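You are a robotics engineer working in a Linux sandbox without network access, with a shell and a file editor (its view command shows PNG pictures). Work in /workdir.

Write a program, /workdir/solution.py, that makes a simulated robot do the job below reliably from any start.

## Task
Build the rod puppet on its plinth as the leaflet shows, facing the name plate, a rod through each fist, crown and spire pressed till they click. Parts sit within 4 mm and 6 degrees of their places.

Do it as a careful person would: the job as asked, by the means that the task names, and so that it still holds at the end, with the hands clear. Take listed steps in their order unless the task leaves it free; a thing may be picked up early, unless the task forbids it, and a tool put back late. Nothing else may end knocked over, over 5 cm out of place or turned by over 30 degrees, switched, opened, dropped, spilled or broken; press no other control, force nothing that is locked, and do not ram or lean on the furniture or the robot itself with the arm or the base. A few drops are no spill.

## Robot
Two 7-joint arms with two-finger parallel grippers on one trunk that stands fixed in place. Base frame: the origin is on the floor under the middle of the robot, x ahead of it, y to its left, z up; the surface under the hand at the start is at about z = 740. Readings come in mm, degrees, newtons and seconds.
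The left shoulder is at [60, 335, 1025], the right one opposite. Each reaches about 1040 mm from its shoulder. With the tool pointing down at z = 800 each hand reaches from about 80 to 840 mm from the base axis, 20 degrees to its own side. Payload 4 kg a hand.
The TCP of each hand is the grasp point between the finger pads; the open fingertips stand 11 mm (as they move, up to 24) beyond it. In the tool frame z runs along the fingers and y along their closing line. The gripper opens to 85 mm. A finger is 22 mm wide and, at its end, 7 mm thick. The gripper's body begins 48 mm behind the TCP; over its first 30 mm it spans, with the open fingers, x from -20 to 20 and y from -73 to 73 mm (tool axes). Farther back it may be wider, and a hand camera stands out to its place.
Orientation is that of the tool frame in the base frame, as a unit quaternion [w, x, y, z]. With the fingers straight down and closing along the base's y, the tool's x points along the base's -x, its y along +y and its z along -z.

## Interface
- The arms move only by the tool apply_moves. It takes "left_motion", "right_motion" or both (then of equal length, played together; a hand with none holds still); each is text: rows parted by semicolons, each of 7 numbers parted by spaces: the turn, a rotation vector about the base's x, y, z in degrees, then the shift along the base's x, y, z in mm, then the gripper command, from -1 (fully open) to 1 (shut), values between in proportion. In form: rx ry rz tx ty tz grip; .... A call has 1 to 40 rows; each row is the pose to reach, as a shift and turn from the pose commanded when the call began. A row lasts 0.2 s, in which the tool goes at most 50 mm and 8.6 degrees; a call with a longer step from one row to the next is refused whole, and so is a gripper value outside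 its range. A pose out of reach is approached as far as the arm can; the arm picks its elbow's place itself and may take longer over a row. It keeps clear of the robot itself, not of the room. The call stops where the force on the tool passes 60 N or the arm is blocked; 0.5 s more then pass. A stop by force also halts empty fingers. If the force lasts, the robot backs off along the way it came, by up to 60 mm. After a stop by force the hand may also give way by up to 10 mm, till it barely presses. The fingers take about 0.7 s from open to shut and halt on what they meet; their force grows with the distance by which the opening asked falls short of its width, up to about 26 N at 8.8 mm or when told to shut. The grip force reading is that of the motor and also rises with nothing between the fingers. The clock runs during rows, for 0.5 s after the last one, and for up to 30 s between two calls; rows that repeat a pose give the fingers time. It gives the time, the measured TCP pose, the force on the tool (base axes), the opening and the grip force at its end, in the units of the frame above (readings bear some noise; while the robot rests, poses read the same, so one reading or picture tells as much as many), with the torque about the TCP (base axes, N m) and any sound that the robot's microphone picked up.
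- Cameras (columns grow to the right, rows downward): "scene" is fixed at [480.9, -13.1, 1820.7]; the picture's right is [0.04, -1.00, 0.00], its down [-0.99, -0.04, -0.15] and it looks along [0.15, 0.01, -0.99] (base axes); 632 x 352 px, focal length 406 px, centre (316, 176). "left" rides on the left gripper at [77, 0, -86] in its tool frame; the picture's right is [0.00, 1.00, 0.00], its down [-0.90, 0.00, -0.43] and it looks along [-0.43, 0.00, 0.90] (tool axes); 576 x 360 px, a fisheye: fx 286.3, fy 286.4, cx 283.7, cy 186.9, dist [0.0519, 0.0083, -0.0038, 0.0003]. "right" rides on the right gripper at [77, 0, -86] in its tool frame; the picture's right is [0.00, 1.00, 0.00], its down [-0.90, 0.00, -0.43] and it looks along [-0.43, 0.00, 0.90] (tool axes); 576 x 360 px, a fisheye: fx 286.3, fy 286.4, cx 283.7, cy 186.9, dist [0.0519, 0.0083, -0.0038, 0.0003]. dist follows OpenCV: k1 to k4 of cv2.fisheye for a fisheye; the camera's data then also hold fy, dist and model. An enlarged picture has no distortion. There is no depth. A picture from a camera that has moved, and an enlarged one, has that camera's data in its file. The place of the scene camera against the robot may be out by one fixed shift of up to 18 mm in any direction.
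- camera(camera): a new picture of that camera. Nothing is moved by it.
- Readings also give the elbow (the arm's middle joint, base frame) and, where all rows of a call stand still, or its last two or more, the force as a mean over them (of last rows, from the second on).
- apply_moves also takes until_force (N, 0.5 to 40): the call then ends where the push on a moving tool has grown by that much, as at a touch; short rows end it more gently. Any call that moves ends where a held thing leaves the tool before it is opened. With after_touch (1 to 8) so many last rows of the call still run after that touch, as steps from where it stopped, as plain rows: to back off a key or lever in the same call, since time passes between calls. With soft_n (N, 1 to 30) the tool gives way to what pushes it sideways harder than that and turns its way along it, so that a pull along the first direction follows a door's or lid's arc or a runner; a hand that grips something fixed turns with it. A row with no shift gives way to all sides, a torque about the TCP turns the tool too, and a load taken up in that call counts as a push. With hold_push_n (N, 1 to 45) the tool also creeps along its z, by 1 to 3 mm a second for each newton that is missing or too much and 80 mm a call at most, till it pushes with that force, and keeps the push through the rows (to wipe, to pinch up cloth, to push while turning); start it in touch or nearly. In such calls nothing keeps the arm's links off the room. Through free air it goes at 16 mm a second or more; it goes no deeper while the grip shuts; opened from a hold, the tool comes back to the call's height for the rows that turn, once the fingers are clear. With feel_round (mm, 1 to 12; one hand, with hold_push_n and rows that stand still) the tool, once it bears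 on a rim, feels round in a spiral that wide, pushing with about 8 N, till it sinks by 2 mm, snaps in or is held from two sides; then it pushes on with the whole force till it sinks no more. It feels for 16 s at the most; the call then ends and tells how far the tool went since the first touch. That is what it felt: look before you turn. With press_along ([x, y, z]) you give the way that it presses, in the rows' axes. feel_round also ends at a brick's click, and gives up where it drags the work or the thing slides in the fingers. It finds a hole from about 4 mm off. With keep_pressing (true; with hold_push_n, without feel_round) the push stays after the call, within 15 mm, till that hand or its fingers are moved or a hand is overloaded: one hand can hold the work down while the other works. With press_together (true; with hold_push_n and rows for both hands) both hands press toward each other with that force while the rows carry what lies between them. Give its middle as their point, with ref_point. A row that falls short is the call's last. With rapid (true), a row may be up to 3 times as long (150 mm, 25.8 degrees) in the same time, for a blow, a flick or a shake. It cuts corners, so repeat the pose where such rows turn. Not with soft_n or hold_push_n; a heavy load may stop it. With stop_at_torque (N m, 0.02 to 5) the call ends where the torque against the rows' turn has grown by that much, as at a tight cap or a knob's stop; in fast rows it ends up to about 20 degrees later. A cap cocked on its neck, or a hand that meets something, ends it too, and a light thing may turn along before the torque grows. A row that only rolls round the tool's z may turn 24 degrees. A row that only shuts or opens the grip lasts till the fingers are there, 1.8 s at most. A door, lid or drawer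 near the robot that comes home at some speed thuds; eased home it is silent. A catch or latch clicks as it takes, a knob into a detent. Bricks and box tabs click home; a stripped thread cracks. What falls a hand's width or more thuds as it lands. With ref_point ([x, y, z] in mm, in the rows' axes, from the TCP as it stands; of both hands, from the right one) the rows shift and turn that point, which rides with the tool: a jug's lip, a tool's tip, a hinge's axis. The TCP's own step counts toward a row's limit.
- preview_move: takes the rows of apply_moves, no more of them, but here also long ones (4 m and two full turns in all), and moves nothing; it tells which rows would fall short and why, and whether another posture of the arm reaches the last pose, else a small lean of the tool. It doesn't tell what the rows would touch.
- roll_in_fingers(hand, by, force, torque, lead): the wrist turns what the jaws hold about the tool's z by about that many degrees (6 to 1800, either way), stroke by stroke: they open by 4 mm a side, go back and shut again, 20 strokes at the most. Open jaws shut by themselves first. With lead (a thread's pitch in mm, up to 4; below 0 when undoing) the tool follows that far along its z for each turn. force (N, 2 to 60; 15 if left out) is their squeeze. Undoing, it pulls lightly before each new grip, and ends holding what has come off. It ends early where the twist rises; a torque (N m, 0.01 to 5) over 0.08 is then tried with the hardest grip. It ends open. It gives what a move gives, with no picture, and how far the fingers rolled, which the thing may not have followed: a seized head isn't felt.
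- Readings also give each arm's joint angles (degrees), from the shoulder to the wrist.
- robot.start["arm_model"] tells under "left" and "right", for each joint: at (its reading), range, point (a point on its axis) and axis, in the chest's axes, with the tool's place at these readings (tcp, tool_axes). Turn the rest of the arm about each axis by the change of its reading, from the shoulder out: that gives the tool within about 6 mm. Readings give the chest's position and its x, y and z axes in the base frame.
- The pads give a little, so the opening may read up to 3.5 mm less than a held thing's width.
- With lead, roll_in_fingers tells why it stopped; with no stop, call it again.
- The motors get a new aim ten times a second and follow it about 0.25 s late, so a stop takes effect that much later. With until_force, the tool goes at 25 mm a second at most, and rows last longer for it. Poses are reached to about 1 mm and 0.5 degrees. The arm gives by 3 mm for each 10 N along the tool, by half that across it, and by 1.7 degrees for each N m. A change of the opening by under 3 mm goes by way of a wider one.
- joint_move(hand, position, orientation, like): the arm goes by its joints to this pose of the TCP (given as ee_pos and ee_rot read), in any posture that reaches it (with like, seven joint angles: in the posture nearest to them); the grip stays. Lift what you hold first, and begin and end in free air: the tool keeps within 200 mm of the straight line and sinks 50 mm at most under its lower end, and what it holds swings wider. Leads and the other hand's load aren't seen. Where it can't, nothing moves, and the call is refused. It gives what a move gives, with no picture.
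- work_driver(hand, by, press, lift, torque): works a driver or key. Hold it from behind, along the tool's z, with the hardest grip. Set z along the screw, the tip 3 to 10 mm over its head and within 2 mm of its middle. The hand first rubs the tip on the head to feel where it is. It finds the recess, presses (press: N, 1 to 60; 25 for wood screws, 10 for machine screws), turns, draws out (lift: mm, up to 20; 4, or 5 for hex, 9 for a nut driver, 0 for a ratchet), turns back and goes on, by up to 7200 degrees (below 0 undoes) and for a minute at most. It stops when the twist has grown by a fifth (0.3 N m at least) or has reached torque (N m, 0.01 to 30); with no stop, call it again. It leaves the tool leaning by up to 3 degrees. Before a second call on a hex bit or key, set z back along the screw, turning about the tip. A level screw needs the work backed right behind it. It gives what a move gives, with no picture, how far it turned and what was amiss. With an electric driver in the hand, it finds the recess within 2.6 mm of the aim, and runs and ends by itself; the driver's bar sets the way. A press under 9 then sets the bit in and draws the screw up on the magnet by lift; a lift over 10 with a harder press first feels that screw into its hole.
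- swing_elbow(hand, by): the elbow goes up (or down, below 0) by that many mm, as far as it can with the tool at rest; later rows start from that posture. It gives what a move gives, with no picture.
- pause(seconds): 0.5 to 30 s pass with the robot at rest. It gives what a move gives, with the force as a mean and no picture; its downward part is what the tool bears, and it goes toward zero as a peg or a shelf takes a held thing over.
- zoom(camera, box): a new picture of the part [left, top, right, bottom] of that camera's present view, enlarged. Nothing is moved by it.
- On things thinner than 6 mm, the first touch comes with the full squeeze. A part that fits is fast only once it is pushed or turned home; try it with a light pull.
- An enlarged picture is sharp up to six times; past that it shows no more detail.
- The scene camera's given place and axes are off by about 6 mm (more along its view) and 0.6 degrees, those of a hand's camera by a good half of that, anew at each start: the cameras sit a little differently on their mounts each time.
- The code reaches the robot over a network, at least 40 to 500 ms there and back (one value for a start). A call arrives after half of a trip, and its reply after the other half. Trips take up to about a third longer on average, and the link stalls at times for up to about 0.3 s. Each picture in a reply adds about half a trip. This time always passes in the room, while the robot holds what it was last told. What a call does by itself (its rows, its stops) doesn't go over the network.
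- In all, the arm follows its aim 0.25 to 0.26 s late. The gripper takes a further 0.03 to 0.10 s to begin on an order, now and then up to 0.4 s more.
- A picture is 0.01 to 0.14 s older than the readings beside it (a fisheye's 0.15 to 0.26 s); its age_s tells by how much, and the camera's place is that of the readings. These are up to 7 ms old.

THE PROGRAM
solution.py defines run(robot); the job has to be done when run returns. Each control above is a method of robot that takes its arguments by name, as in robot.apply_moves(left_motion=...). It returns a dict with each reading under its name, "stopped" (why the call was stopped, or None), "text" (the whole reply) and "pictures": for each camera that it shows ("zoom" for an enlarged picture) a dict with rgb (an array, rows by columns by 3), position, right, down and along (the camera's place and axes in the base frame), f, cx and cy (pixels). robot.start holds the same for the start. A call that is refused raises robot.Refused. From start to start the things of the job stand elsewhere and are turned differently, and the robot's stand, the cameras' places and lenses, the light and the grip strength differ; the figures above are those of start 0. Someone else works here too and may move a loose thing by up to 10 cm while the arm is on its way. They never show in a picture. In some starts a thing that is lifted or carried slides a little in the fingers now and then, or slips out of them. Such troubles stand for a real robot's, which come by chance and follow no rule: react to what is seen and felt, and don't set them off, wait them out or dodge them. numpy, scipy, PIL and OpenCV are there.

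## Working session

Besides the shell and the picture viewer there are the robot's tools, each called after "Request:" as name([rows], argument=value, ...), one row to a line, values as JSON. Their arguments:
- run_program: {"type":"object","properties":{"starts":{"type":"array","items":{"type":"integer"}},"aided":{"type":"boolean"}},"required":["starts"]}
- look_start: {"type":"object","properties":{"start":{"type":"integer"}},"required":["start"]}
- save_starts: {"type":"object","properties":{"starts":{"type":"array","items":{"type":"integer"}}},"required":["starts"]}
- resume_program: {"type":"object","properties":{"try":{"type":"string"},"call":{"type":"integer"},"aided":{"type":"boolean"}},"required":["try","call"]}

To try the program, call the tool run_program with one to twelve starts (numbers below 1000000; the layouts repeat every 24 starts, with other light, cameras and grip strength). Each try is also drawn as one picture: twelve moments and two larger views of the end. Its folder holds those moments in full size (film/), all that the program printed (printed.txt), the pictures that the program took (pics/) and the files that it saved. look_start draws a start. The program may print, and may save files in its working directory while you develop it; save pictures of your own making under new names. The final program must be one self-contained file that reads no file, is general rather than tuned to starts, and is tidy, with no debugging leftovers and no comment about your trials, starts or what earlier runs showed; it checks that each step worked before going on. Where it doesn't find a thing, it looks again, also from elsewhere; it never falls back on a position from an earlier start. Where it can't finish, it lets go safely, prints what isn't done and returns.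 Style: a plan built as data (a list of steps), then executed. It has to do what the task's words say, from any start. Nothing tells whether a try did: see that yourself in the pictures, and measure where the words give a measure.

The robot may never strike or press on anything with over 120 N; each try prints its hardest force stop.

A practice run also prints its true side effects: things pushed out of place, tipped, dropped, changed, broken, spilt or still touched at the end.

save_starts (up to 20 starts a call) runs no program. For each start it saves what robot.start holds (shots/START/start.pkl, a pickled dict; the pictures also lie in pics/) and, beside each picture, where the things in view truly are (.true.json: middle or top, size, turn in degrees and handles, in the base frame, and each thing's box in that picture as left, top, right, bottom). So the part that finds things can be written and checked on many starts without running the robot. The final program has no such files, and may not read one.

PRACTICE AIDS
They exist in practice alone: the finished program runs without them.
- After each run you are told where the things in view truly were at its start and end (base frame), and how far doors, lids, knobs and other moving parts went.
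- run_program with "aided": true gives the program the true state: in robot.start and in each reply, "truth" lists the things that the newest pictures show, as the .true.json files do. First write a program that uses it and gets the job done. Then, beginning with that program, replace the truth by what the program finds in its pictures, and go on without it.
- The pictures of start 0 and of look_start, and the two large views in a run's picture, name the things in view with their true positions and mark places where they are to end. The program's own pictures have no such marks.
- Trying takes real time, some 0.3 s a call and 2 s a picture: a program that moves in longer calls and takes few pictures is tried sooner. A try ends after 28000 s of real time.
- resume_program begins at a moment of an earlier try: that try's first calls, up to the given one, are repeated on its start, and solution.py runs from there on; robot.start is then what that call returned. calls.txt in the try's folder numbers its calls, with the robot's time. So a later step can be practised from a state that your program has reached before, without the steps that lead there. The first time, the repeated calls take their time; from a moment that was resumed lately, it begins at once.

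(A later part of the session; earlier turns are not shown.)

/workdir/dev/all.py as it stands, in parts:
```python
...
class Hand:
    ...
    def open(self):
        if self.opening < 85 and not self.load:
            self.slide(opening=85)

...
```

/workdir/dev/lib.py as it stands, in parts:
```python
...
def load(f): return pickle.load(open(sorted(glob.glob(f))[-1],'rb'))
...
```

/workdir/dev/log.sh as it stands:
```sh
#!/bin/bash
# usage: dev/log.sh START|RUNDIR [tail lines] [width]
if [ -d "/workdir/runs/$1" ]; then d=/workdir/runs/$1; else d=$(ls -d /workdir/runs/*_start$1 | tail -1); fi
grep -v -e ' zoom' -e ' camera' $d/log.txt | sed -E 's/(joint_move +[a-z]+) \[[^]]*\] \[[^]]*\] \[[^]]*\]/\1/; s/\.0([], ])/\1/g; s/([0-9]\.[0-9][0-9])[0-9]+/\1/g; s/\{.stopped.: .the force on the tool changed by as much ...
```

```bash
cd /workdir; dev/log.sh 9 2000 170 | awk '/===== 7 /,/===== 8 /' | grep -v  -e ' jm ' | cut -c1-170
```

```text
 # ===== 7 right upper arm call 488 sim 955 real 1125 cpu 267 mem 448
489 961s mv R 2r 0 0 0 0 0 0 -1 -> [708,-160.3,974.3] [0.4,0.7,0.3] 85 
 # > pickings right upper arm
 # > watch left
491 966s pause 0.5 -> [-0.2,0.3,0.1] [0.7,0.2,-0.2] 
495 971s pause 0.5 -> [-0.4,-0.2,-0.6] [-0.5,-0.5,-0.4] 
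 # look 38: right upper arm m=0.90 L=535 d=[-1.7 0.5 -0.6] r=[2.1 -0.9 1.1] E=[-0.5 0.7 2.4] yaw+1 tilt 3/3
 # grasp at [30. 0. -10.] z=[-0.26 -0. -0.97] y=[-0. -1. 0.] w=15.4; world z=[0.12 0.29 -0.95]
 # > grip right right upper arm
498 974s mv R 6r 2.1 -0.9 1.1 0.7 5 -25.4 0.4 -> [750.3,-464.1,841.8] [-0.5,-0.2,-1] 25.1 
499 976s mv R 8r 0 0 0 3.7 9.2 -30.4 0.4 5 -> [754.3,-457.3,809.8] [-0.6,-0.1,0.5] 25.1 
500 978s mv R 5r 0 0 0 1.2 3.3 -6.3 0.4 5 -> [755.3,-453.5,805.6] [0.2,-0.8,1] 25.1 
501 979s mv R 2r 0 0 0 0 0 0 1 -> [755.2,-453.5,805.9] [-0.1,-0.5,0.1] 13.1 
502 982s mv R 12r 0 0 0 0 0 65 1 -> [755.7,-453.8,870.1] [0.3,0.4,0.1] 13.1 
 # > hand_over right upper arm right
509 1004s pause 0.5 -> [0.3,0.1,0.7] [-0.8,-0.7,0.7] 
 # look 39: right upper arm m=0.75 L=301 d=[2.2 0.7 0.4] r=[3.3 0.3 -2.2] E=[0.9 0.6 1.1] yaw+0 tilt 40/40
 # grasp at [58. 13. -38.] z=[-0.5 -0.87 0. ] y=[0. 0. 1.] w=15.0; world z=[-0.19 -0.83 -0.53]
 # > grip left right upper arm
512 1008s mv L 6r 3.4 0.3 -2.5 1.2 -25.1 -8.5 0.4 -> [566,167.7,1019.4] [0.3,-0.2,0.5] 24.9 
513 1011s mv L 8r 0 0 0 -6.1 -26.5 -16.9 0.4 5 -> [559.2,140.4,1000.1] [0.1,0.4,0.1] 24.9 
514 1012s mv L 5r 0 0 0 -1 -6.7 -2.9 0.4 5 -> [558.5,134.1,998.2] [-0.2,-0.2,-0.4] 24.9 
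515 1014s mv L 2r 0 0 0 0 0 0 1 -> [558.7,134.4,998] [0.4,0.1,-0.6] 15.2 
516 1016s mv R 3r 0 0 0 0 0 0 0.5 -> [520.4,109.8,999.3] [-0.4,-0.5,-0.5] 23.5 
517 1018s mv R 7r 0 0 0 -7.5 -7.5 22.7 0.5 8 -> [511.9,102.8,1022.7] [0.4,0.4,-0.3] 23.5 
518 1019s mv R 4r 0 0 0 -12 -12 36.3 0.5 -> [500.4,90.1,1059.2] [-0.7,-0.6,-0.1] 23.5 
 # < hand_over cpu 5
 # > fit_part right upper arm left
 # > watch right
519 1021s mv R 2r 0 0 0 0 0 0 -1 -> [499.9,90.2,1059.3] [-0.2,0.1,0.2] 85.3 
 # > enter right upper arm left torso
 # > sight right upper arm left torso
524 1041s pause 0.5 -> [-0.2,0.4,-0.1] [-0.1,0.6,0.3] 
 # SLID [-0.2 -2.7 1.5] 1 deg
 # look 40: right upper arm m=0.84 L=785 d=[0.5 0.5 -0.6] r=[0.2 0.2 0.3] E=[0.1 0.4 1.2] yaw-1 tilt 0/0
 # look 40: torso m=0.84 L=674 d=[0.1 -0.4 0.3] r=[-0.4 0.7 -1.4] E=[-0.2 -0.4 0.8] yaw-1 tilt 1/0
 # < sight cpu 6
 # doubt 0.43
529 1050s mv L 11r -0.2 0.6 -1.7 3.3 3.1 -26.7 1 4 -> [728.6,26.7,919.5] [0.7,-0.5,-0.4] 14.8 
 # > sight right upper arm left torso
530 1051s pause 0.5 -> [0.6,-0.3,0.3] [0.3,0.2,0.6] 
 # look 41: right upper arm m=0.80 L=775 d=[-0.6 0.1 0.4] r=[-0.1 0.7 -0. ] E=[-1. 0.1 1.8] yaw-1 tilt 2/1
 # look 41: torso m=0.80 L=568 d=[1.9 -0.1 -1.4] r=[-0. -0.6 0.8] E=[1.7 -0.4 -0.6] yaw-1 tilt 0/0
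 # doubt 0.50
535 1056s mv L 4r 0.2 -1.4 0.8 2.2 -0.8 -8.7 1 4 -> [730.6,26.5,911] [-0.3,-0.5,-0.5] 14.8 
 # > sight right upper arm left torso
536 1057s pause 0.5 -> [0.7,0.7,0.2] [0.2,0.4,0] 
 # look 42: right upper arm m=0.80 L=782 d=[-0.2 -0.1 -0.2] r=[0.3 -0.5 0.3] E=[-1.2 -0.3 2.1] yaw0 tilt 0/1
 # look 42: torso m=0.78 L=557 d=[0.3 0.1 -0.1] r=[0.2 -0.1 0. ] E=[2. -0.3 -0.7] yaw-1 tilt 0/0
 # doubt 0.40
541 1061s mv L 2r -0.3 0.4 -0.1 0.5 -0.5 -0.2 1 4 -> [731.5,25.1,910.3] [0,0,-0.2] 14.8 
542 1062s mv L 4r 0.1 0 -0.1 -0.3 0.9 -2.2 1 4 -> [732.1,25.9,909.2] [0.6,0.1,0.2] 14.8 
543 1063s pause 0.5 -> [0.2,-0.5,0.9] [-0.3,0.3,-0.4] 
544 1066s mv L 15r 0.1 0 -0.1 -0.8 0 -9.2 1 4 -> [732.3,26.4,907.1] [-0.2,0.6,1.2] 15.2 {'stopped': "stopped in row 10 (left hand): the force on the tool changed by as mu
545 1067s pause 0.5 -> [-1,0.2,1.2] [0.5,0.2,-0.2] 
546 1068s mv L 2r 0 0 0 -0.5 0.3 0.5 1 -> [730.8,25.8,907.3] [1.2,-0.4,0.8] 15.2 
547 1071s mv L 12r 0.2 0.2 -0.2 -0.1 0.4 -7.2 1 4 -> [731.6,26.8,906.8] [0.4,1,1.6] 15.2 {'stopped': "stopped in row 10 (left hand): the force on the tool changed by as m
548 1072s pause 0.5 -> [-0.1,-0.1,1.3] [0.1,0.1,-0.1] 
549 1073s mv L 4r 0 0.2 0.3 -0.4 -0.7 4.4 1 -> [730.8,25.6,911.2] [-0.2,0.1,0] 15.2 
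 # > sight right upper arm left torso
550 1074s pause 0.5 -> [0.1,0.2,0.1] [-1.4,-0.2,0.4] 
 # SLID [1.9 0.1 -0.3] 4 deg
 # look 43: right upper arm m=0.79 L=779 d=[-1.3 0.3 0.5] r=[-0.5 -2.6 0.3] E=[-0.3 0.2 1.3] yaw-1 tilt 2/1
 # look 43: torso m=0.80 L=561 d=[-0.3 -0. 0. ] r=[-0.2 -0. 0.9] E=[1.7 -0.4 -0.7] yaw-1 tilt 0/0
 # < sight cpu 6
 # doubt 0.43
555 1082s mv L 4r 0.4 -1.6 1.5 -1.9 0.2 6.8 1 4 -> [728.4,25.6,917.8] [0,-1,0.6] 15.2 
 # > sight right upper arm left torso
556 1083s pause 0.5 -> [0,0.2,0.6] [0.2,1.2,-0.3] 
 # look 44: right upper arm m=0.71 L=776 d=[1.1 0.2 -0.9] r=[0.2 4.2 -0.1] E=[1.1 -0.3 0.5] yaw-1 tilt 4/2
 # look 44: torso m=0.83 L=552 d=[1. -0. -0.3] r=[-0. -0.1 0. ] E=[2.7 -0.4 -1. ] yaw-1 tilt 0/0
 # doubt 0.53
561 1088s mv L 4r -0.5 -4 -0.4 1.9 -0.5 -6.7 1 4 -> [730.7,25.6,911.3] [0.3,-0.1,-0.9] 15.2 
 # > sight right upper arm left torso
562 1089s pause 0.5 -> [-0.2,0.3,-0.4] [0.2,-0.7,-0.3] 
 # look 45: right upper arm m=0.67 L=763 d=[0.7 -0.2 -0.5] r=[0.5 0.1 0.6] E=[1.2 0.5 0.5] yaw-1 tilt 0/5
 # look 45: torso m=0.84 L=508 d=[-0.3 0.1 0.2] r=[0. 0. -0.2] E=[2.4 -0.3 -0.8] yaw-1 tilt 0/0
 # doubt 0.49
 # > watch right
 # > sight right upper arm left torso
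567 1094s pause 0.5 -> [-0.9,0.2,0] [0.1,-0.5,0] 
 # look 46: right upper arm m=0.65 L=1551 d=[0.7 -0.2 -0.7] r=[0.4 1.3 -0.1] E=[2. 0.3 -0.2] yaw-1 tilt 2/5
 # look 46: torso m=0.84 L=1020 d=[-0.1 -0.2 0. ] r=[0. -0. 0.1] E=[2.4 -0.5 -0.8] yaw-1 tilt 0/0
 # doubt 0.40
572 1099s mv L 3r -0.8 -1.8 -0.6 -0.9 -0.3 0.3 1 4 -> [730.2,25.2,911.2] [-1,0.1,-0.1] 15.2 
573 1101s mv L 4r 0.2 0.1 0.3 -0.5 0.2 -2.7 1 4 -> [729.3,25.3,908.5] [0.7,-0.1,0.7] 15.2 
574 1102s pause 0.5 -> [0.9,-0.8,-0.3] [0.3,-0.2,-0.6] 
575 1106s mv L 13r 0.1 0.1 -0.2 0.3 -0.1 -8.2 1 4 -> [730.2,25.1,900.7] [-0.7,-0.2,0.6] 15.2 
 # < enter cpu 25
576 1108s mv L 19r 0.1 0.1 0.2 -1 0.2 -12.2 1 4 -> [730.3,25.4,899.6] [-0.3,0.3,1.4] 15.2 {'stopped': "stopped in row 7 (left hand): the force on the tool changed by as m
577 1109s pause 0.5 -> [-0.6,-0.7,1] [-0.8,-0.2,-0.4] 
578 1110s mv L 2r 0 0 0 -0.6 0 0.5 1 -> [730.3,25.3,899.7] [-0.8,-0.3,0.5] 15.2 
579 1112s mv L 18r 0 0.3 0.3 -1.7 0 -11.2 1 4 -> [729.5,25.2,898.7] [-0.9,0.1,1.7] 15.2 {'stopped': "stopped in row 9 (left hand): the force on the tool changed by as muc
580 1113s pause 0.5 -> [0.2,1.3,0.5] [-0.3,0.1,0.6] 
581 1114s mv L 2r 0 0 0 -0.2 0.6 0.5 1 -> [728.8,26.5,899.2] [1,-1.1,0.5] 15.2 
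582 1117s mv L 17r -0.2 -0.3 0.3 -0.4 -0.6 -10.7 1 4 -> [729.6,26.1,898.2] [-0.1,0.3,1.3] 15.2 {'stopped': "stopped in row 9 (left hand): the force on the tool changed by
583 1118s pause 0.5 -> [0.8,0.3,-0.1] [0,0.3,-0.1] 
584 1119s mv L 2r 0 0 0 -0.1 0.6 0.5 1 -> [729.4,26.1,898.9] [-0.5,-0.4,0.8] 15.2 
585 1121s mv L 16r -0.3 0.1 0.4 -1.1 0.4 -10.4 1 4 -> [728.8,26,898.1] [-0.2,0.6,1.2] 15.2 {'stopped': "stopped in row 8 (left hand): the force on the tool changed by as 
586 1122s pause 0.5 -> [0.2,0.1,0.9] [-0.3,-0.5,0.7] 
587 1123s mv L 2r 0 0 0 -0.4 0.5 0.5 1 -> [728.4,27.3,898.1] [0,0.2,0.4] 15.2 
588 1125s mv L 15r 0.2 0.1 -0.1 -0.5 -0.3 -9.6 1 4 -> [727.9,27.2,897.6] [-0.9,-1,1.7] 15.2 {'stopped': "stopped in row 7 (left hand): the force on the tool changed by as
589 1126s pause 0.5 -> [0.2,-0.2,1.2] [-0.6,-1.1,0.3] 
 # > sight right upper arm left torso
590 1128s pause 0.5 -> [-0.5,-0.7,1.8] [-1.1,-0.8,0.6] 
 # SLID [-2.2 0.2 0.7] 2 deg
 # look 47: right upper arm m=0.68 L=693 d=[-0.1 0. 0.1] r=[-0.3 -1.6 1.3] E=[0. 0.4 1. ] yaw-2 tilt 3/7
 # look 47: torso m=0.74 L=490 d=[-1.8 1.9 1.3] r=[-1.6 -0.5 1.1] E=[1.6 -0.6 -0.5] yaw-1 tilt 2/2
 # < sight cpu 7
 # doubt 0.59
595 1139s mv L 11r 0 0 0 0 0 49 1 10 -> [728.3,26.8,946.7] [-0.8,-0.2,-0.8] 15.2 
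 # !! fit_part Trouble the right upper arm sticks above its seat
 # < fit_part cpu 37
 # > fit_part right upper arm left
 # > watch right
 # > enter right upper arm left torso
 # > sight right upper arm left torso
597 1142s pause 0.5 -> [0.5,0.2,-0.8] [-0.6,-0.5,0.4] 
 # look 48: right upper arm m=0.80 L=762 d=[-1.1 -0.1 1.3] r=[-1. -3.9 0.6] E=[-1.2 0.4 1.4] yaw-1 tilt 4/4
 # look 48: torso m=0.71 L=749 d=[2.7 0.5 -1.1] r=[1.6 0.6 -4.5] E=[2.3 -0.1 -0.6] yaw0 tilt 0/0
 # < sight cpu 7
 # doubt 0.45
602 1153s mv L 11r 0.8 4 -4.3 8.8 3.9 -27.5 1 4 -> [736.5,28.8,918.1] [0.2,0.2,0.2] 15.2 
 # > sight right upper arm left torso
603 1154s pause 0.5 -> [0,0,0.1] [-0.1,0.2,-0.5] 
 # look 49: right upper arm m=0.83 L=781 d=[0.2 -0. -0.1] r=[0.1 -0.2 -0. ] E=[-0.8 -0.4 2. ] yaw-1 tilt 0/0
 # look 49: torso m=0.80 L=589 d=[0.4 -0.1 -0.5] r=[0. 0.1 -0.2] E=[2.7 -0.1 -1.1] yaw0 tilt 0/0
 # doubt 0.55
 # > watch right
 # > sight right upper arm left torso
609 1163s pause 0.5 -> [0,0.3,0.4] [-0.1,-0.7,-0.9] 
 # look 50: right upper arm m=0.85 L=1475 d=[0.8 0.2 -0.7] r=[-0.3 -0.3 1. ] E=[0.1 -0.2 1.3] yaw+0 tilt 1/0
 # look 50: torso m=0.77 L=1174 d=[-2.2 0.1 1.6] r=[-0.1 -0.4 -0.1] E=[0.5 -0. 0.5] yaw0 tilt 1/0
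 # < sight cpu 4
 # doubt 0.23
614 1170s mv L 4r 0 0.3 -1.8 -1.5 0 -5.2 1 4 -> [734.9,28.8,912.2] [-0.3,0.1,0.6] 15.2 
615 1171s mv L 4r 0.4 0.1 0.3 0.1 -0.2 -2.1 1 4 -> [734.2,27.7,910.4] [-0.4,-0.7,-0.2] 15.2 
616 1172s pause 0.5 -> [1.2,0,0.3] [0.6,-0.1,0.9] 
617 1175s mv L 14r -0.4 -0.2 0 0.8 0.6 -8.5 1 4 -> [735.3,28.9,907.4] [0.3,0.2,0.2] 15.2 {'stopped': "stopped in row 11 (left hand): the force on the tool changed by as m
618 1176s pause 0.5 -> [-0.5,0.4,0.5] [0.4,-0.3,0.3] 
619 1177s mv L 2r 0 0 0 -0.6 0.1 0.5 1 -> [734.4,29.2,907.6] [0,-0.5,0] 15.2 
620 1180s mv L 9r 0.4 0.2 -0.1 0.1 -0.5 -5.5 1 4 -> [734.6,27.6,902.4] [-0.7,-1.2,-1.1] 15.2 
 # < enter cpu 15
621 1184s mv L 22r -0.2 -0.1 4.4 -6.7 1.4 -12.3 1 4 -> [728.2,29.3,894] [0,-1,2] 15.2 {'stopped': "stopped in row 21 (left hand): the force on the tool changed by as much
622 1186s mv L 3r 0 0 0 0 0 0 0.4 -> [729.2,29.4,892.7] [0.3,0.3,0.5] 25.7 
623 1188s mv L 7r 0 0 0 -18.6 16.7 0.4 0.4 8 -> [712.2,46,894.7] [0.8,0.3,0.8] 25.7 
624 1190s mv L 4r 0 0 0 -29.8 26.7 0.6 0.4 -> [683.3,72.1,894.6] [-0.5,0.2,0.4] 25.7 
 # < fit_part cpu 16
 # > check right upper arm
625 1191s pause 0.5 -> [-0.1,0.7,0.6] [-0.2,-0.3,-0.1] 
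 # look 51: right upper arm m=0.89 L=980 d=[0.2 -0.6 -0.4] r=[-2.2 0.8 -0.7] E=[-0.5 0.2 0.7] yaw0 tilt 3/3
 # look 51: torso m=0.81 L=514 d=[-0.3 0.9 0.1] r=[-0.1 -0.1 3.2] E=[0.2 -0.1 0.6] yaw-1 tilt 1/0
 # ===== 8 left forearm call 629 sim 1191 real 1478 cpu 329 mem 448
```

```bash
cd /workdir; dev/log.sh 9 2000 150 | awk '/===== 8 /,/===== 11 /' | grep -v  -e ' jm ' -e ' pause' -e '< ' -e '> sight'| sed "s/{'stopped.*/STOP/" | cut -c1-150
```

```text
 # ===== 8 left forearm call 629 sim 1191 real 1478 cpu 329 mem 448
630 1194s mv L 2r 0 0 0 0 0 0 -1 -> [683.4,71.9,894.4] [-0.2,0.1,-0.2] 84.9 
 # > pickings left forearm
 # > watch left
 # look 52: left forearm m=0.90 L=426 d=[1.1 0.1 -1.5] r=[-1.1 -2.3 -0.4] E=[0.2 0.2 1.8] yaw0 tilt 3/3
 # grasp at [-0. -53. 19.] z=[0. 0.26 -0.97] y=[-1. 0. -0.] w=18.0; world z=[0.29 -0.12 -0.95]
 # > grip right left forearm
640 1211s mv R 6r -1.1 -2.3 -0.4 5.2 -0.9 -27.2 0.3 -> [707.1,-271,833.1] [0.4,0.6,0.1] 27.6 
641 1213s mv R 8r 0 0 0 9.3 -3.7 -30.4 0.3 5 -> [717.9,-274.2,802.9] [0.1,0,-0.7] 27.6 
642 1215s mv R 5r 0 0 0 1.9 -1.4 -7 0.3 5 -> [718.2,-276.4,797.2] [0.2,0.1,0.1] 27.6 
643 1216s mv R 2r 0 0 0 0 0 0 1 -> [718.2,-276.3,797.3] [-0.2,-0.6,0.4] 18.2 
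644 1219s mv R 12r 0 0 0 0 0 65 1 -> [717.4,-276.3,862] [-0.7,0.7,0] 18.2 
 # > fit_part left forearm right
 # > watch left
 # > enter left forearm right left upper arm
 # SLID [-0. -0.1 0.3] 2 deg
 # look 53: left forearm m=0.79 L=731 d=[-0.1 -0.6 -0. ] r=[-0.3 0.1 -0. ] E=[0.2 -0. 1.3] yaw0 tilt 1/1
 # look 53: left upper arm m=0.88 L=688 d=[2.6 2.9 0.2] r=[-0.3 1.6 0.8] E=[0.1 -0. 1.2] yaw-1 tilt 3/3
 # doubt 0.28
652 1234s mv R 11r 3.1 -0.4 -1.3 2.3 4.1 -26.8 1 4 -> [659.2,-122.6,949] [-0.5,-0.8,-0.2] 18.2 
 # look 54: left forearm m=0.77 L=693 d=[0. 0.3 -0. ] r=[-0.5 -0. 0.1] E=[0.2 0.1 0.9] yaw0 tilt 2/3
 # look 54: left upper arm m=0.88 L=452 d=[0.3 -0.2 0. ] r=[0.1 0.1 -0.2] E=[0.4 -0.2 1.2] yaw-1 tilt 3/3
 # doubt 0.50
 # > watch left
 # look 55: left forearm m=0.77 L=1380 d=[0.2 0.1 -0. ] r=[0. 0. 0.] E=[0.4 0.3 1. ] yaw0 tilt 2/3
 # look 55: left upper arm m=0.87 L=864 d=[0.3 0.1 -0.1] r=[0. 0.1 -0. ] E=[0.7 -0.1 1.1] yaw-1 tilt 3/3
 # doubt 0.50
663 1245s mv R 5r 0.6 0.3 -0.5 0.8 -0.4 -7.3 1 4 -> [659.6,-123.3,940.9] [-0.7,0.1,0.8] 18.2 
664 1246s mv R 4r 0 0.1 -0.1 0.3 0.5 -2.4 1 4 -> [660.7,-122.4,938.2] [0.1,0.1,-0.1] 18.2 
666 1251s mv R 13r -0.3 -0.3 0 -0.9 0.1 -7.7 1 4 -> [659.4,-123,931] [-0.6,0.1,-0.1] 18.2 
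667 1255s mv R 19r -0.1 0 0.5 0.7 0.3 -12.5 1 4 -> [660.8,-122.1,919.8] [-0.7,-0.2,2] 18.2 
668 1257s mv R 3r 0 0 0 0 0 0 0.3 -> [661.2,-121.9,918.7] [-0.4,0.3,-0.2] 28.4 
669 1259s mv R 7r 0 0 0 -6.3 0 24.2 0.3 8 -> [653.5,-123.6,942.5] [0.7,0,-0.1] 28.4 
670 1260s mv R 4r 0 0 0 -10.1 0 38.7 0.3 -> [644.9,-123.2,981.2] [-0.1,-0.1,-0.3] 28.4 
 # > check left forearm
 # look 56: left forearm m=0.92 L=810 d=[0.1 -0.2 0.9] r=[-0.6 -3.9 -0. ] E=[-0. 0.7 1.8] yaw0 tilt 4/4
 # look 56: left upper arm m=0.84 L=484 d=[0.8 0.2 -0. ] r=[-0.1 -0.7 2.3] E=[0.5 0. 1.1] yaw+1 tilt 3/3
 # ===== 9 right forearm call 675 sim 1261 real 1568 cpu 345 mem 448
676 1265s mv R 2r 0 0 0 0 0 0 -1 -> [644.9,-123.2,981.1] [0.7,0,-1.2] 85.3 
 # > pickings right forearm
 # > watch left
 # look 57: right forearm m=0.94 L=424 d=[0.8 0.5 -0.8] r=[-0.8 -2.1 -0.3] E=[-0.6 0.6 2.4] yaw0 tilt 3/3
 # grasp at [-0. -53. 19.] z=[0. 0.26 -0.97] y=[-1. 0. -0.] w=18.0; world z=[0.29 -0.11 -0.95]
 # > grip right right forearm
685 1274s mv R 6r -0.8 -2.1 -0.3 5.1 -1 -26.3 0.3 -> [685.6,-326.4,834.9] [0.5,0.7,0.4] 28.3 
686 1277s mv R 8r 0 0 0 9.3 -3.6 -30.4 0.3 5 -> [696.2,-329.6,802.8] [0.1,-0.6,-0.1] 28.3 
687 1278s mv R 5r 0 0 0 1.7 -1.7 -6.2 0.3 5 -> [697.2,-332.3,797] [1.2,-1.3,0.7] 28.3 
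688 1280s mv R 2r 0 0 0 0 0 0 1 -> [697.3,-332.1,797.3] [0.4,-0.2,0.5] 17.9 
689 1283s mv R 12r 0 0 0 0 0 65 1 -> [698.3,-332.1,862.7] [0.2,-0.5,-0.1] 17.9 
 # > fit_part right forearm right
 # > watch left
 # > enter right forearm right right upper arm
 # SLID [0.2 0.4 -0.6] 1 deg
 # look 58: right forearm m=0.86 L=702 d=[0.4 -0.9 -0.2] r=[-0.1 -0.1 -0. ] E=[0.2 0.6 1.3] yaw+0 tilt 1/1
 # look 58: right upper arm m=0.89 L=647 d=[-0.3 0.5 0.4] r=[-0.1 -0.1 1.4] E=[0.3 0.7 1.1] yaw-1 tilt 3/3
 # doubt 0.25
698 1301s mv R 11r -2.6 -0.5 -0.3 -0.1 6.1 -27.1 1 4 -> [683.2,19.5,946.7] [0.2,-0.4,0.1] 17.9 
 # look 59: right forearm m=0.90 L=661 d=[0.2 0.1 -0.3] r=[0.1 -0.1 -0. ] E=[0.3 -0.1 0.8] yaw+0 tilt 3/2
 # look 59: right upper arm m=0.82 L=512 d=[-0.1 0.2 0.4] r=[-0.8 -0. 0.1] E=[0.2 1. 1.5] yaw-1 tilt 4/3
 # doubt 0.32
704 1306s mv R 5r -1.1 0 -0.2 0.8 1.1 -6.4 1 4 -> [684.2,21.4,940.8] [-0.2,0.2,0.4] 17.9 
705 1308s mv R 5r 0.4 -0.3 0.1 -0.2 -0.9 -3.3 1 4 -> [684.3,21.7,938.1] [-0.2,-0.3,0.2] 17.9 
707 1312s mv R 14r -0.2 0 0.1 -0.4 -1.7 -8.3 1 4 -> [684,19,930.2] [0.7,0.3,0.3] 17.9 
708 1317s mv R 20r -0.2 0 -0.3 0.2 0.7 -12.6 1 4 -> [684.8,19.8,917.4] [-0.1,-0.4,0.9] 17.9 
709 1319s mv R 3r 0 0 0 0 0 0 0.3 -> [685.2,19.8,917.2] [0,0.9,-1] 28.3 
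710 1321s mv R 7r 0 0 0 -6.7 2.8 23.9 0.3 8 -> [678.6,23.2,941.4] [0.6,0.5,-0.5] 28.3 
711 1322s mv R 4r 0 0 0 -10.7 4.5 38.3 0.3 -> [666.3,27.6,980.9] [-0.5,-0.6,-0.3] 28.3 
 # > check right forearm
 # look 60: right forearm m=0.94 L=862 d=[-1. -1.4 2. ] r=[0.3 -4.2 1.3] E=[1. 0.2 0.5] yaw+0 tilt 5/5
 # look 60: right upper arm m=0.91 L=617 d=[0.2 -0.8 -0.8] r=[0.7 -1.2 0.4] E=[1.4 0.2 0.7] yaw-1 tilt 3/3
 # ===== 10 left hand rod call 716 sim 1323 real 1637 cpu 357 mem 448
717 1328s mv R 2r 0 0 0 0 0 0 -1 -> [666.4,27.5,980.6] [-0.3,0,-0.5] 85.1 
 # > pickings left hand rod
 # > watch left
 # look 61: left hand rod m=0.98 L=528 d=[0.5 0.5 -0.7] r=[-0.1 0.1 -0.5] E=[0.2 -0.1 2. ] tilt 0/0
 # grasp at [-0. -7. 200.] z=[0. 0.5 -0.87] y=[-1. 0. -0.] w=13.0; world z=[0.46 -0.19 -0.87]
 # > grip right left hand rod
728 1376s mv R 6r -0.1 0.1 -0.5 12.6 -3.6 -22.3 0.5 -> [780.8,-368.5,996.1] [0.1,0.4,0.5] 23.3 
729 1379s mv R 8r 0 0 0 14.8 -6 -27.7 0.5 5 -> [796,-374.2,968.4] [0.1,-0.9,0.1] 23.3 
730 1380s mv R 5r 0 0 0 3.4 -1.4 -6.6 0.5 5 -> [799.5,-375.7,962] [-0.1,-0.4,-0.4] 23.3 
731 1382s mv R 2r 0 0 0 0 0 0 1 -> [799.4,-375.7,962.3] [-0.3,-0.2,0.7] 12.9 
732 1385s mv R 12r 0 0 0 0 0 65 1 -> [799.4,-376,1026.2] [-0.6,0.6,-0.1] 12.9 
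 # > fit_part left hand rod right
 # > watch left
 # > enter left hand rod right left forearm
 # look 62: left hand rod m=0.96 L=876 d=[0.5 0.6 -0.4] r=[0. -0.2 0.2] E=[0.7 1. 0.7] tilt 0/0
 # look 62: left forearm m=0.92 L=770 d=[0.9 -1.2 -0.6] r=[-0.2 -1.3 1.5] E=[-0.1 0.5 1.2] yaw+0 tilt 5/4
 # doubt 0.15
741 1404s mv R 11r 0.2 0 0 1.9 2 -29.5 1 4 -> [658.5,-124.5,1123.4] [1.2,-0.3,0] 12.9 
 # look 63: left hand rod m=0.95 L=876 d=[-0.4 0. 0.1] r=[-0. 0.1 0. ] E=[0.3 1.1 0.7] tilt 0/0
 # look 63: left forearm m=0.91 L=728 d=[0. -0. -0.] r=[-0.1 0. 0. ] E=[-0.1 0.4 1.2] yaw+0 tilt 5/4
 # doubt 0.11
747 1410s mv R 5r -0.2 0.2 0 0.6 -0.5 -7.5 1 4 -> [659.3,-125.8,1115.8] [-0.6,-0.1,-1.2] 12.9 
748 1411s mv R 5r 0.3 -0.1 0 -0.2 0.8 -3 1 4 -> [658.4,-124.7,1112.6] [0.5,-0.5,0.1] 12.9 
750 1415s mv R 12r -0.2 0.2 0.1 0.7 -0.4 -7.5 1 4 -> [660.4,-124.2,1106.4] [-0.3,0.1,0.1] 12.9 
751 1422s mv R 33r -0.1 -0.3 0 -4.5 -4.2 -127.3 1 4 -> [654.5,-129.9,978.3] [-0.3,0.1,0.4] 12.9 
 # > enter left hand rod right plinth
 # look 64: left hand rod m=0.91 L=784 d=[0. -0.2 -0. ] r=[-0. -0.4 -0. ] E=[0.1 0. 0.7] tilt 0/0
 # look 64: plinth m=0.95 L=2423 d=[0.2 -0.7 -0.8] r=[0. -0.1 -0. ] E=[0.5 -0.3 0.1] yaw0 tilt 0/0
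 # doubt 0.12
757 1432s mv R 3r 0.1 0.4 0 2.2 1 -1.9 1 4 -> [658.1,-129.4,975.7] [0.1,0.1,-0.6] 12.9 
758 1433s mv R 4r -0.1 0 0 -1.4 0.6 -2.2 1 4 -> [656,-128,974.8] [-0.4,0,0] 12.9 
760 1438s mv R 15r -0.1 0 0 0.7 -0.8 -9.2 1 4 -> [656.4,-129,965.2] [-0.2,0.8,-0.1] 12.9 
761 1439s mv R 4r -0.1 0 0 0.3 0.1 -11.7 1 4 -> [655.8,-128.9,953.6] [-0.8,1,0.2] 12.9 
762 1442s mv R 17r 0.2 0.1 -0.1 0.9 0 -11.1 1 4 -> [657.7,-127.9,950.2] [-1,0.5,0.6] 12.9 STOP
764 1444s mv R 2r 0 0 0 -0.6 -0.1 0.5 1 -> [657.1,-128.3,951.1] [-0.2,0.6,0.5] 12.9 
765 1445s mv R 14r 0.3 0.2 0 -1 -0.6 -8.6 1 4 -> [657,-128,950.2] [-0.8,0.1,-0.4] 12.9 STOP
 # look 65: left hand rod m=0.93 L=659 d=[-0.3 -0. -0.1] r=[0.1 0.4 -0. ] E=[0.9 0.3 1.5] tilt 0/0
 # doubt 0.16
772 1462s mv R 40r 0 0 0 0 0 202.7 1 10 -> [656,-129.1,1155.6] [1.3,0.4,0.1] 12.9 
 # !! fit_part Trouble the left hand rod sticks above its seat
 # > fit_part left hand rod right
 # > watch left
 # > enter left hand rod right left forearm
 # look 66: left hand rod m=0.96 L=875 d=[1.2 0.8 0.1] r=[0.2 -0.5 0.2] E=[0.7 0.7 0.9] tilt 0/0
 # look 66: left forearm m=0.93 L=772 d=[-2.5 -2.1 0.2] r=[0.2 1. 3.9] E=[0.4 0.3 1.4] yaw+0 tilt 4/4
 # doubt 0.15
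779 1473s mv R 12r 0.2 0.3 0 -0.1 -0.4 -30.2 1 4 -> [656.3,-128.5,1123.4] [0.2,0.4,-0.6] 12.9 
 # look 67: left hand rod m=0.96 L=873 d=[-0.3 -0.4 -0. ] r=[-0.1 0. -0.1] E=[1.3 1.1 0.9] tilt 1/1
 # look 67: left forearm m=0.93 L=734 d=[-0.2 0. 0.1] r=[0. 0.1 0. ] E=[0.2 0.3 1.5] yaw+0 tilt 4/4
 # doubt 0.11
785 1478s mv R 5r -0.2 0.5 0 0.5 -0.2 -7 1 4 -> [658.2,-128.9,1116] [0.1,0.3,0.2] 12.9 
786 1479s mv R 4r 0.1 -0.2 0 -1.4 0.4 -2.4 1 4 -> [655.7,-128.4,1114.2] [-0.1,0.1,-0.6] 12.9 
788 1484s mv R 14r 0.1 -0.2 0 1 -0.1 -8.4 1 4 -> [655.7,-128.7,1105.8] [-0.3,0.8,0.1] 12.9 
789 1491s mv R 33r -0.4 0 0 0.9 0.3 -125.9 1 4 -> [656.9,-128.5,979.1] [-0.8,-0.6,-0.2] 12.9 
 # > enter left hand rod right plinth
 # look 68: left hand rod m=0.93 L=759 d=[-0.5 -0.6 -0.3] r=[-0.2 0.1 -0.1] E=[0.2 0.5 0.3] tilt 1/0
 # look 68: plinth m=0.95 L=2378 d=[-0. -0.7 -0.7] r=[0. -0. -0.] E=[0.6 -0.4 0.1] yaw0 tilt 0/0
 # doubt 0.11
795 1498s mv R 3r 0.5 0.2 0 -0.2 -0.3 -2.7 1 4 -> [657.2,-129.3,977] [-0.5,-0.1,-0.1] 12.9 
796 1500s mv R 5r -0.2 -0.1 0 -0.3 0.5 -3.3 1 4 -> [656.7,-128.6,973.6] [-0.3,-0.5,-0.5] 12.9 
798 1504s mv R 13r -0.2 -0.1 0 0.2 -0.2 -8 1 4 -> [657.3,-128,965.5] [0.4,0.1,-1.5] 12.9 
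799 1506s mv R 4r 0.3 -0.2 0 -0.4 -0.8 -11.8 1 4 -> [657.2,-128.8,954.4] [0,0.7,-0.8] 12.9 
800 1509s mv R 18r -0.1 0.3 0 -0.3 0 -11.7 1 4 -> [657.2,-129.1,950.1] [0.8,-0.1,0.4] 12.9 STOP
802 1511s mv R 2r 0 0 0 -0.3 -0.5 0.5 1 -> [657.3,-129.4,950.5] [0.6,0.8,-0.4] 12.9 
803 1513s mv R 13r -0.2 0.2 -0.1 -0.7 0.1 -7.8 1 4 -> [656.9,-129.4,950.2] [0.8,0,0.5] 12.9 STOP
 # look 69: left hand rod m=0.94 L=653 d=[-0.4 0.1 0.2] r=[0.2 0.3 -0. ] E=[1. 0.5 0.3] tilt 0/1
 # doubt 0.16
810 1521s mv R 3r 0 0 0 0 0 0 0.5 -> [657.9,-129.5,950.2] [0.8,-0.3,-0.2] 23 
811 1523s mv R 7r 0 0 0 -12.2 -1 21.8 0.5 8 -> [644.8,-131.4,972.5] [-0.6,0,0.7] 23 
812 1525s mv R 4r 0 0 0 -19.5 -1.6 34.9 0.5 -> [624.7,-132.8,1007.1] [-0.1,0.6,-0.8] 23 
 # > check left hand rod
 # look 70: left hand rod m=0.96 L=1069 d=[-0.1 0.5 0. ] r=[-0.4 -0.3 -0.5] E=[0.9 0.1 1.3] tilt 0/0
 # look 70: left forearm m=0.91 L=683 d=[0.1 0.3 -0.2] r=[0.1 -0.3 -2.1] E=[0.3 -0.3 1.3] yaw+0 tilt 4/4
 # ===== 11 right hand rod call 817 sim 1526 real 1917 cpu 430 mem 448
```

```bash
cd /workdir; dev/log.sh 9 2000 150 | awk '/===== 11 /,/===== end /' | grep -v  -e ' jm ' -e ' pause' -e '< ' -e '> sight'| sed "s/{'stopped.*/STOP/" | cut -c1-150; grep -h -o "{'stopped.*" runs/017_start*/log.txt | sed -E 's/[0-9.]+/N/g' | sort | uniq -c | cut -c1-400; grep -h TEXT runs/017_start*/log.txt | head -5
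```

```text
 # ===== 11 right hand rod call 817 sim 1526 real 1917 cpu 430 mem 448
818 1531s mv R 2r 0 0 0 0 0 0 -1 -> [624.7,-132.8,1007.1] [-0.9,-0.2,0.3] 84.7 
 # > pickings right hand rod
 # > watch left
 # look 71: right hand rod m=0.98 L=521 d=[1.2 0.6 -0.6] r=[0. 0.2 0.5] E=[0.5 0.4 2.1] tilt 0/0
 # grasp at [0. -7. 200.] z=[0. 0.5 -0.87] y=[-1. 0. -0.] w=13.0; world z=[0.47 -0.18 -0.87]
 # > grip right right hand rod
829 1551s mv R 6r 0 0.2 0.5 13.4 -4.1 -22.1 0.5 -> [805,-307.7,997.6] [0.5,-0.1,0.2] 23 
830 1553s mv R 8r 0 0 0 14.9 -5.6 -27.7 0.5 5 -> [819.7,-314.1,968.5] [-0.2,0.1,0.6] 23 
831 1555s mv R 5r 0 0 0 3 -1.1 -6.6 0.5 5 -> [822.4,-314.2,963] [-0.5,0.7,0.2] 23 
832 1556s mv R 2r 0 0 0 0 0 0 1 -> [822.4,-314.1,963] [0.9,-0.5,-0.1] 12.6 
833 1560s mv R 12r 0 0 0 0 0 65 1 -> [821.6,-314.4,1027.2] [0,-0.6,-0.3] 12.6 
 # > fit_part right hand rod right
 # > watch left
 # > enter right hand rod right right forearm
 # look 72: right hand rod m=0.96 L=845 d=[0.1 1.1 -1. ] r=[-0.2 0.1 0.6] E=[0.1 -0.2 1.1] tilt 0/0
 # look 72: right forearm m=0.88 L=781 d=[3.2 -0.2 -0.4] r=[0.1 -1. -2.5] E=[0.2 -0. 1.1] yaw+1 tilt 6/6
 # doubt 0.16
843 1578s mv R 12r 0.3 -0.3 0 2.2 2.4 -31.6 1 4 -> [682.1,16.3,1122.2] [-0.4,0.1,0.2] 12.6 
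 # look 73: right hand rod m=0.96 L=837 d=[-0.3 0.2 -0. ] r=[0. 0.1 0.1] E=[0.4 0.5 0.7] tilt 0/0
 # look 73: right forearm m=0.87 L=721 d=[0.2 0.2 -0.1] r=[-0. -0.1 -0.1] E=[0.4 0.1 1. ] yaw+1 tilt 6/6
 # doubt 0.13
849 1584s mv R 5r -0.1 -0.1 0 1.6 0.6 -7.2 1 4 -> [685.1,17.4,1115.2] [0.4,1,0.1] 12.6 
850 1586s mv R 5r 0.2 0.3 0 -1.3 -0.8 -2.9 1 4 -> [683.7,15.3,1111.9] [-0.1,-0.5,0.4] 12.6 
852 1590s mv R 13r 0 -0.2 -0.1 0.1 1.3 -7.6 1 4 -> [684.4,18.4,1104.1] [-0.2,0.4,-0.2] 12.6 
853 1598s mv R 33r 0 -0.2 0 -4.3 -5.5 -125.5 1 4 -> [679.6,13,978.6] [-0.1,-0.7,0.4] 12.6 
 # > enter right hand rod right plinth
 # look 74: right hand rod m=0.94 L=805 d=[0.1 -0.7 0.1] r=[-0.1 -0.2 -0.4] E=[0.6 0.3 0.8] tilt 1/0
 # doubt 0.11
859 1606s mv R 2r 0.3 0.5 0 1 -0.1 -0.5 1 4 -> [679.9,13,977.5] [-0.1,0.5,0.4] 12.6 
860 1607s mv R 4r 0.1 0 0 0.8 -0.1 -2.5 1 4 -> [680.6,12.7,974.9] [-0.9,-0.4,-0.2] 12.6 
862 1612s mv R 13r 0.1 0 0 0.1 0.1 -8.2 1 4 -> [681.6,12.9,967.8] [1.3,-1,0.6] 12.6 
863 1613s mv R 5r -0.3 0.1 0 -0.9 -0.1 -12.8 1 4 -> [681.4,12.1,954.8] [-0.1,-0.2,0.1] 12.6 
864 1616s mv R 17r -0.1 0 0.1 -0.7 0.7 -10.8 1 4 -> [679.7,12.8,951.1] [0.3,0.2,1] 12.6 STOP
866 1619s mv R 2r 0 0 0 0.5 0.3 0.5 1 -> [679.6,12.2,951.2] [1,0.6,0.2] 12.6 
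867 1620s mv R 12r 0.1 0.1 0 1.6 1 -7.2 1 4 -> [681,12.8,951] [0.1,-0.3,0.7] 12.6 STOP
869 1623s mv R 2r 0 0 0 0.3 0.5 0.5 1 -> [680,12.5,951] [0.7,0.3,0.3] 12.6 
870 1624s mv R 12r 0.1 0.1 0 1.5 1.2 -7 1 4 -> [680.6,13.7,951] [0.1,-0.2,1.7] 12.6 STOP
872 1627s mv R 3r 0 0 0 0 0 0 0.5 -> [680.2,13.6,950.9] [0.2,0.4,-0.2] 22.8 
873 1629s mv R 7r 0 0 0 -12.4 -1.1 21.7 0.5 8 -> [669.3,12.5,972] [-0.6,0.3,-0.1] 22.8 
874 1630s mv R 4r 0 0 0 -19.9 -1.8 34.7 0.5 -> [650,11.3,1006.2] [0.2,-0.3,-0.3] 22.8 
 # > check right hand rod
 # look 75: right hand rod m=0.88 L=1164 d=[1.9 1.3 -0.2] r=[-1.5 1.7 -0.1] E=[-0.2 -1.4 1. ] tilt 2/2
 # look 75: right forearm m=0.86 L=689 d=[-1.4 -1.4 0.2] r=[0. 0.1 0.8] E=[0. -0.3 0.3] yaw+0 tilt 6/6
 # ===== 12 head call 879 sim 1631 real 2058 cpu 454 mem 448
880 1636s mv R 2r 0 0 0 0 0 0 -1 -> [650,11.3,1005.9] [0,0.2,0] 84.9 
 # > pickings head
 # > watch right
 # look 76: head m=0.82 L=703 d=[-0.8 -0.5 0.6] r=[-0.3 -0.2 -0.2] E=[-0.5 -1.5 0.9] yaw0 tilt 0/0
 # grasp at [0. -4. 46.] z=[-0. 0.87 -0.5 ] y=[-1. 0. -0.] w=39.2; world z=[0.83 -0.24 -0.5 ]
 # > grip left head
891 1657s mv L 6r -0.3 -0.2 -0.2 19.9 -6.2 -12.1 -0.2 -> [712.2,186.2,826.8] [0,-0.5,0.6] 48.6 
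892 1660s mv L 8r 0 0 0 26.6 -7.8 -15.9 -0.2 5 -> [738.7,177.7,810] [0.4,0.1,0.3] 48.6 
893 1661s mv L 5r 0 0 0 6.7 -1.9 -2.9 -0.2 5 -> [744.2,175.5,807.1] [0.2,0.3,0.6] 48.6 
894 1662s mv L 2r 0 0 0 0 0 0 1 -> [744.8,175.9,807.7] [1.2,1.2,2.3] 38.9 
895 1665s mv L 12r 0 0 0 0 0 65 1 -> [745.2,175.9,872.6] [-0.4,0.3,-0.4] 38.9 
 # > fit_part head left
 # > watch right
 # > enter head left centre rod
 # look 77: head m=0.77 L=1134 d=[-0.1 -0.3 -0.9] r=[1.6 -0.5 -0.1] E=[-0.3 -0.2 -0.1] yaw+1 tilt 2/2
 # look 77: centre rod m=0.49 L=235 d=[0.6 1.5 2.8] r=[-0.8 0.2 -0.1] E=[-1.9 -1.3 -21.2] tilt 1/0
 # look 77: plinth m=0.94 L=639 d=[-1.2 0.2 -1.1] r=[-0. -0. 0.2] E=[-1. -0.9 -0.3] yaw+0 tilt 0/0
 # !! sight Lost the centre rod can't be made out
905 1686s mv L 2r 0 0 0 0 0 0 1 10 -> [720.1,-65.7,1054.6] [-0.1,-0.5,-1.2] 38.9 
 # surveyed; missing: []
 # > fit_part head left
 # > watch right
 # > enter head left centre rod
 # look 78: head m=0.69 L=1133 d=[-0.2 -0.4 -0.5] r=[0.1 -0.3 0.1] E=[0.2 -0.7 -0.2] yaw+0 tilt 1/0
 # look 78: centre rod m=0.52 L=242 d=[-0. -0.6 1.1] r=[0.7 0.6 0.1] E=[-2.1 -0.5 -17.3] tilt 1/0
 # !! sight Lost the centre rod can't be made out
964 1789s mv L 2r 0 0 0 0 0 0 1 10 -> [717.8,-63.4,1056.8] [-0.3,0.1,0] 38.9 
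 # surveyed; missing: []
 # > hand_over head left
 # !! hand_over Stuck neither hand can fit the head as it is held
 # > set_down left
1007 1875s mv L 10r 0 0 0 0 0 -33 1 4 -> [552.5,37,782.5] [-1.2,-0.1,-0.4] 38.9 
1008 1879s mv L 21r 0 0 0 0 0 -20 1 4 -> [553.2,35.6,769.6] [0,0.5,0.8] 38.9 STOP
1009 1881s mv L 3r 0 0 0 0 0 0 -0.2 -> [553.4,36.5,769.5] [0.4,0.7,0.2] 48.9 
1010 1883s mv L 7r 0 0 0 2 -1.5 24.9 -0.2 8 -> [554.2,34,795] [-0.2,-0.2,-0.7] 48.9 
1011 1884s mv L 4r 0 0 0 3.2 -2.4 39.8 -0.2 -> [557,32.5,833.8] [-0.3,-0.7,0.4] 48.9 
 # ===== end call 1012 sim 1887 real 2287 cpu 499 mem 448
     79 {'stopped': "stopped in row N (left hand): the force on the tool changed by as much as was asked; the commanded pose now lies on the row's line, as far along as the tool got", 'stopped in row N (left hand)': "the force on the tool changed by as much as was asked; the commanded pose now lies on the row's line, as far along as the tool got"}
     14 {'stopped': "stopped in row N (right hand): the force on the tool changed by as much as was asked; the commanded pose now lies on the row's line, as far along as the tool got", 'stopped in row N (right hand)': "the force on the tool changed by as much as was asked; the commanded pose now lies on the row's line, as far along as the tool got"}
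```

```bash
cd /workdir; cat > dev/hist.py <<'EOF'
# usage: hist.py RUN name1,name2 [from] : true places of things in the recorded looks, when they change
import sys,glob,pickle
run=sys.argv[1];run=f'runs/{run}' if '_' in run else sorted(glob.glob(f'runs/*_start{run}'))[-1];last=None
for f in sorted(glob.glob(run+'/looks/*.pkl')):
    if len(sys.argv)>3 and int(f[-7:-4])<int(sys.argv[3]): continue
    t=pickle.load(open(f,'rb')).get('truth') or []
    s=' | '.join(f"{x['name'][-9:]} {[round(v) for v in x['centre']]} y{x['yaw']:.0f} t{x['tilt']}" for x in t if any(n in x['name'] for n in sys.argv[2].split(',')))
    if s!=last: print(f[-7:-4],s)
    last=s
EOF
python3 dev/hist.py 9 centre,skirt,torso,collar 28; python3 - <<'EOF'
import pickle
print(pickle.load(open('/workdir/runs/017_start9/looks/076.pkl','rb'))['truth'][:3])
EOF
```

```text
028 entre rod [724, -65, 857] y-134 t0 | ved skirt [724, -65, 817] y-105 t0 | ted torso [735, -68, 909] y-100 t1 | lt collar [578, 297, 746] y46 t0
030 entre rod [724, -65, 857] y-134 t0 | ved skirt [724, -65, 817] y-105 t0 | ted torso [735, -68, 909] y-100 t1 | lt collar [724, -65, 1012] y-64 t0
031 entre rod [724, -65, 857] y-134 t0 | ved skirt [724, -65, 817] y-105 t0 | ted torso [735, -68, 909] y-100 t1 | lt collar [726, -66, 987] y-63 t1
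033 entre rod [724, -65, 857] y-134 t0 | ved skirt [724, -65, 817] y-105 t0 | ted torso [735, -68, 909] y-101 t1 | lt collar [724, -66, 945] y-63 t1
037 entre rod [724, -65, 857] y-135 t0 | ved skirt [724, -65, 817] y-105 t0 | ted torso [735, -66, 909] y-101 t0 | lt collar [724, -64, 944] y-64 t0
043 entre rod [724, -65, 857] y-133 t1 | ved skirt [724, -65, 817] y-105 t0 | ted torso [735, -66, 909] y-100 t0 | lt collar [724, -64, 944] y-62 t0
047 entre rod [724, -64, 857] y-134 t1 | ved skirt [724, -64, 818] y-105 t0 | ted torso [734, -64, 910] y-99 t2 | lt collar [723, -62, 945] y-61 t2
048 entre rod [726, -61, 882] y-134 t0 | ved skirt [727, -62, 817] y-99 t0 | ted torso [736, -64, 909] y-104 t0 | lt collar [725, -61, 944] y-60 t0
051 entre rod [726, -61, 882] y-132 t1 | ved skirt [727, -62, 817] y-99 t0 | ted torso [736, -63, 909] y-100 t0 | lt collar [726, -61, 944] y-56 t0
056 entre rod [726, -61, 882] y-132 t0 | ved skirt [727, -62, 817] y-99 t0 | ted torso [736, -63, 909] y-99 t0 | lt collar [726, -61, 944] y-55 t0
060 entre rod [726, -62, 882] y-133 t0 | ved skirt [726, -62, 817] y-99 t0 | ted torso [736, -63, 909] y-99 t0 | lt collar [726, -62, 944] y-54 t0
064 entre rod [726, -62, 882] y-133 t0 | ved skirt [726, -62, 817] y-99 t0 | ted torso [736, -64, 909] y-101 t0 | lt collar [726, -62, 944] y-57 t0
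069 entre rod [726, -62, 882] y-133 t0 | ved skirt [726, -62, 817] y-99 t0 | ted torso [736, -64, 909] y-101 t0 | lt collar [726, -63, 944] y-57 t0
074 entre rod [726, -62, 882] y-133 t0 | ved skirt [726, -62, 817] y-99 t0 | ted torso [736, -64, 909] y-101 t0 | lt collar [726, -63, 944] y-56 t0
075 entre rod [726, -62, 882] y-133 t0 | ved skirt [726, -62, 817] y-99 t0 | ted torso [736, -64, 909] y-100 t0 | lt collar [726, -63, 944] y-56 t0
[{'name': 'puppet plinth', 'centre': [710.0, -63.0, 755.0], 'size': [196.0, 132.0, 30.0], 'yaw': -100.0, 'tilt': 0, 'foot_top_z': [740.0, 770.0]}, {'name': 'centre rod', 'centre': [726.0, -62.0, 882.0], 'size': [10.0, 10.0, 224.0], 'yaw': -133.0, 'tilt': 0, 'foot_top_z': [770.0, 994.0]}, {'name': 'carved skirt', 'centre': [726.0, -62.0, 817.0], 'size': [68.0, 68.0, 95.0], 'yaw': -99.0, 'tilt': 0, 'foot_top_z': [770.0, 865.0]}]
```

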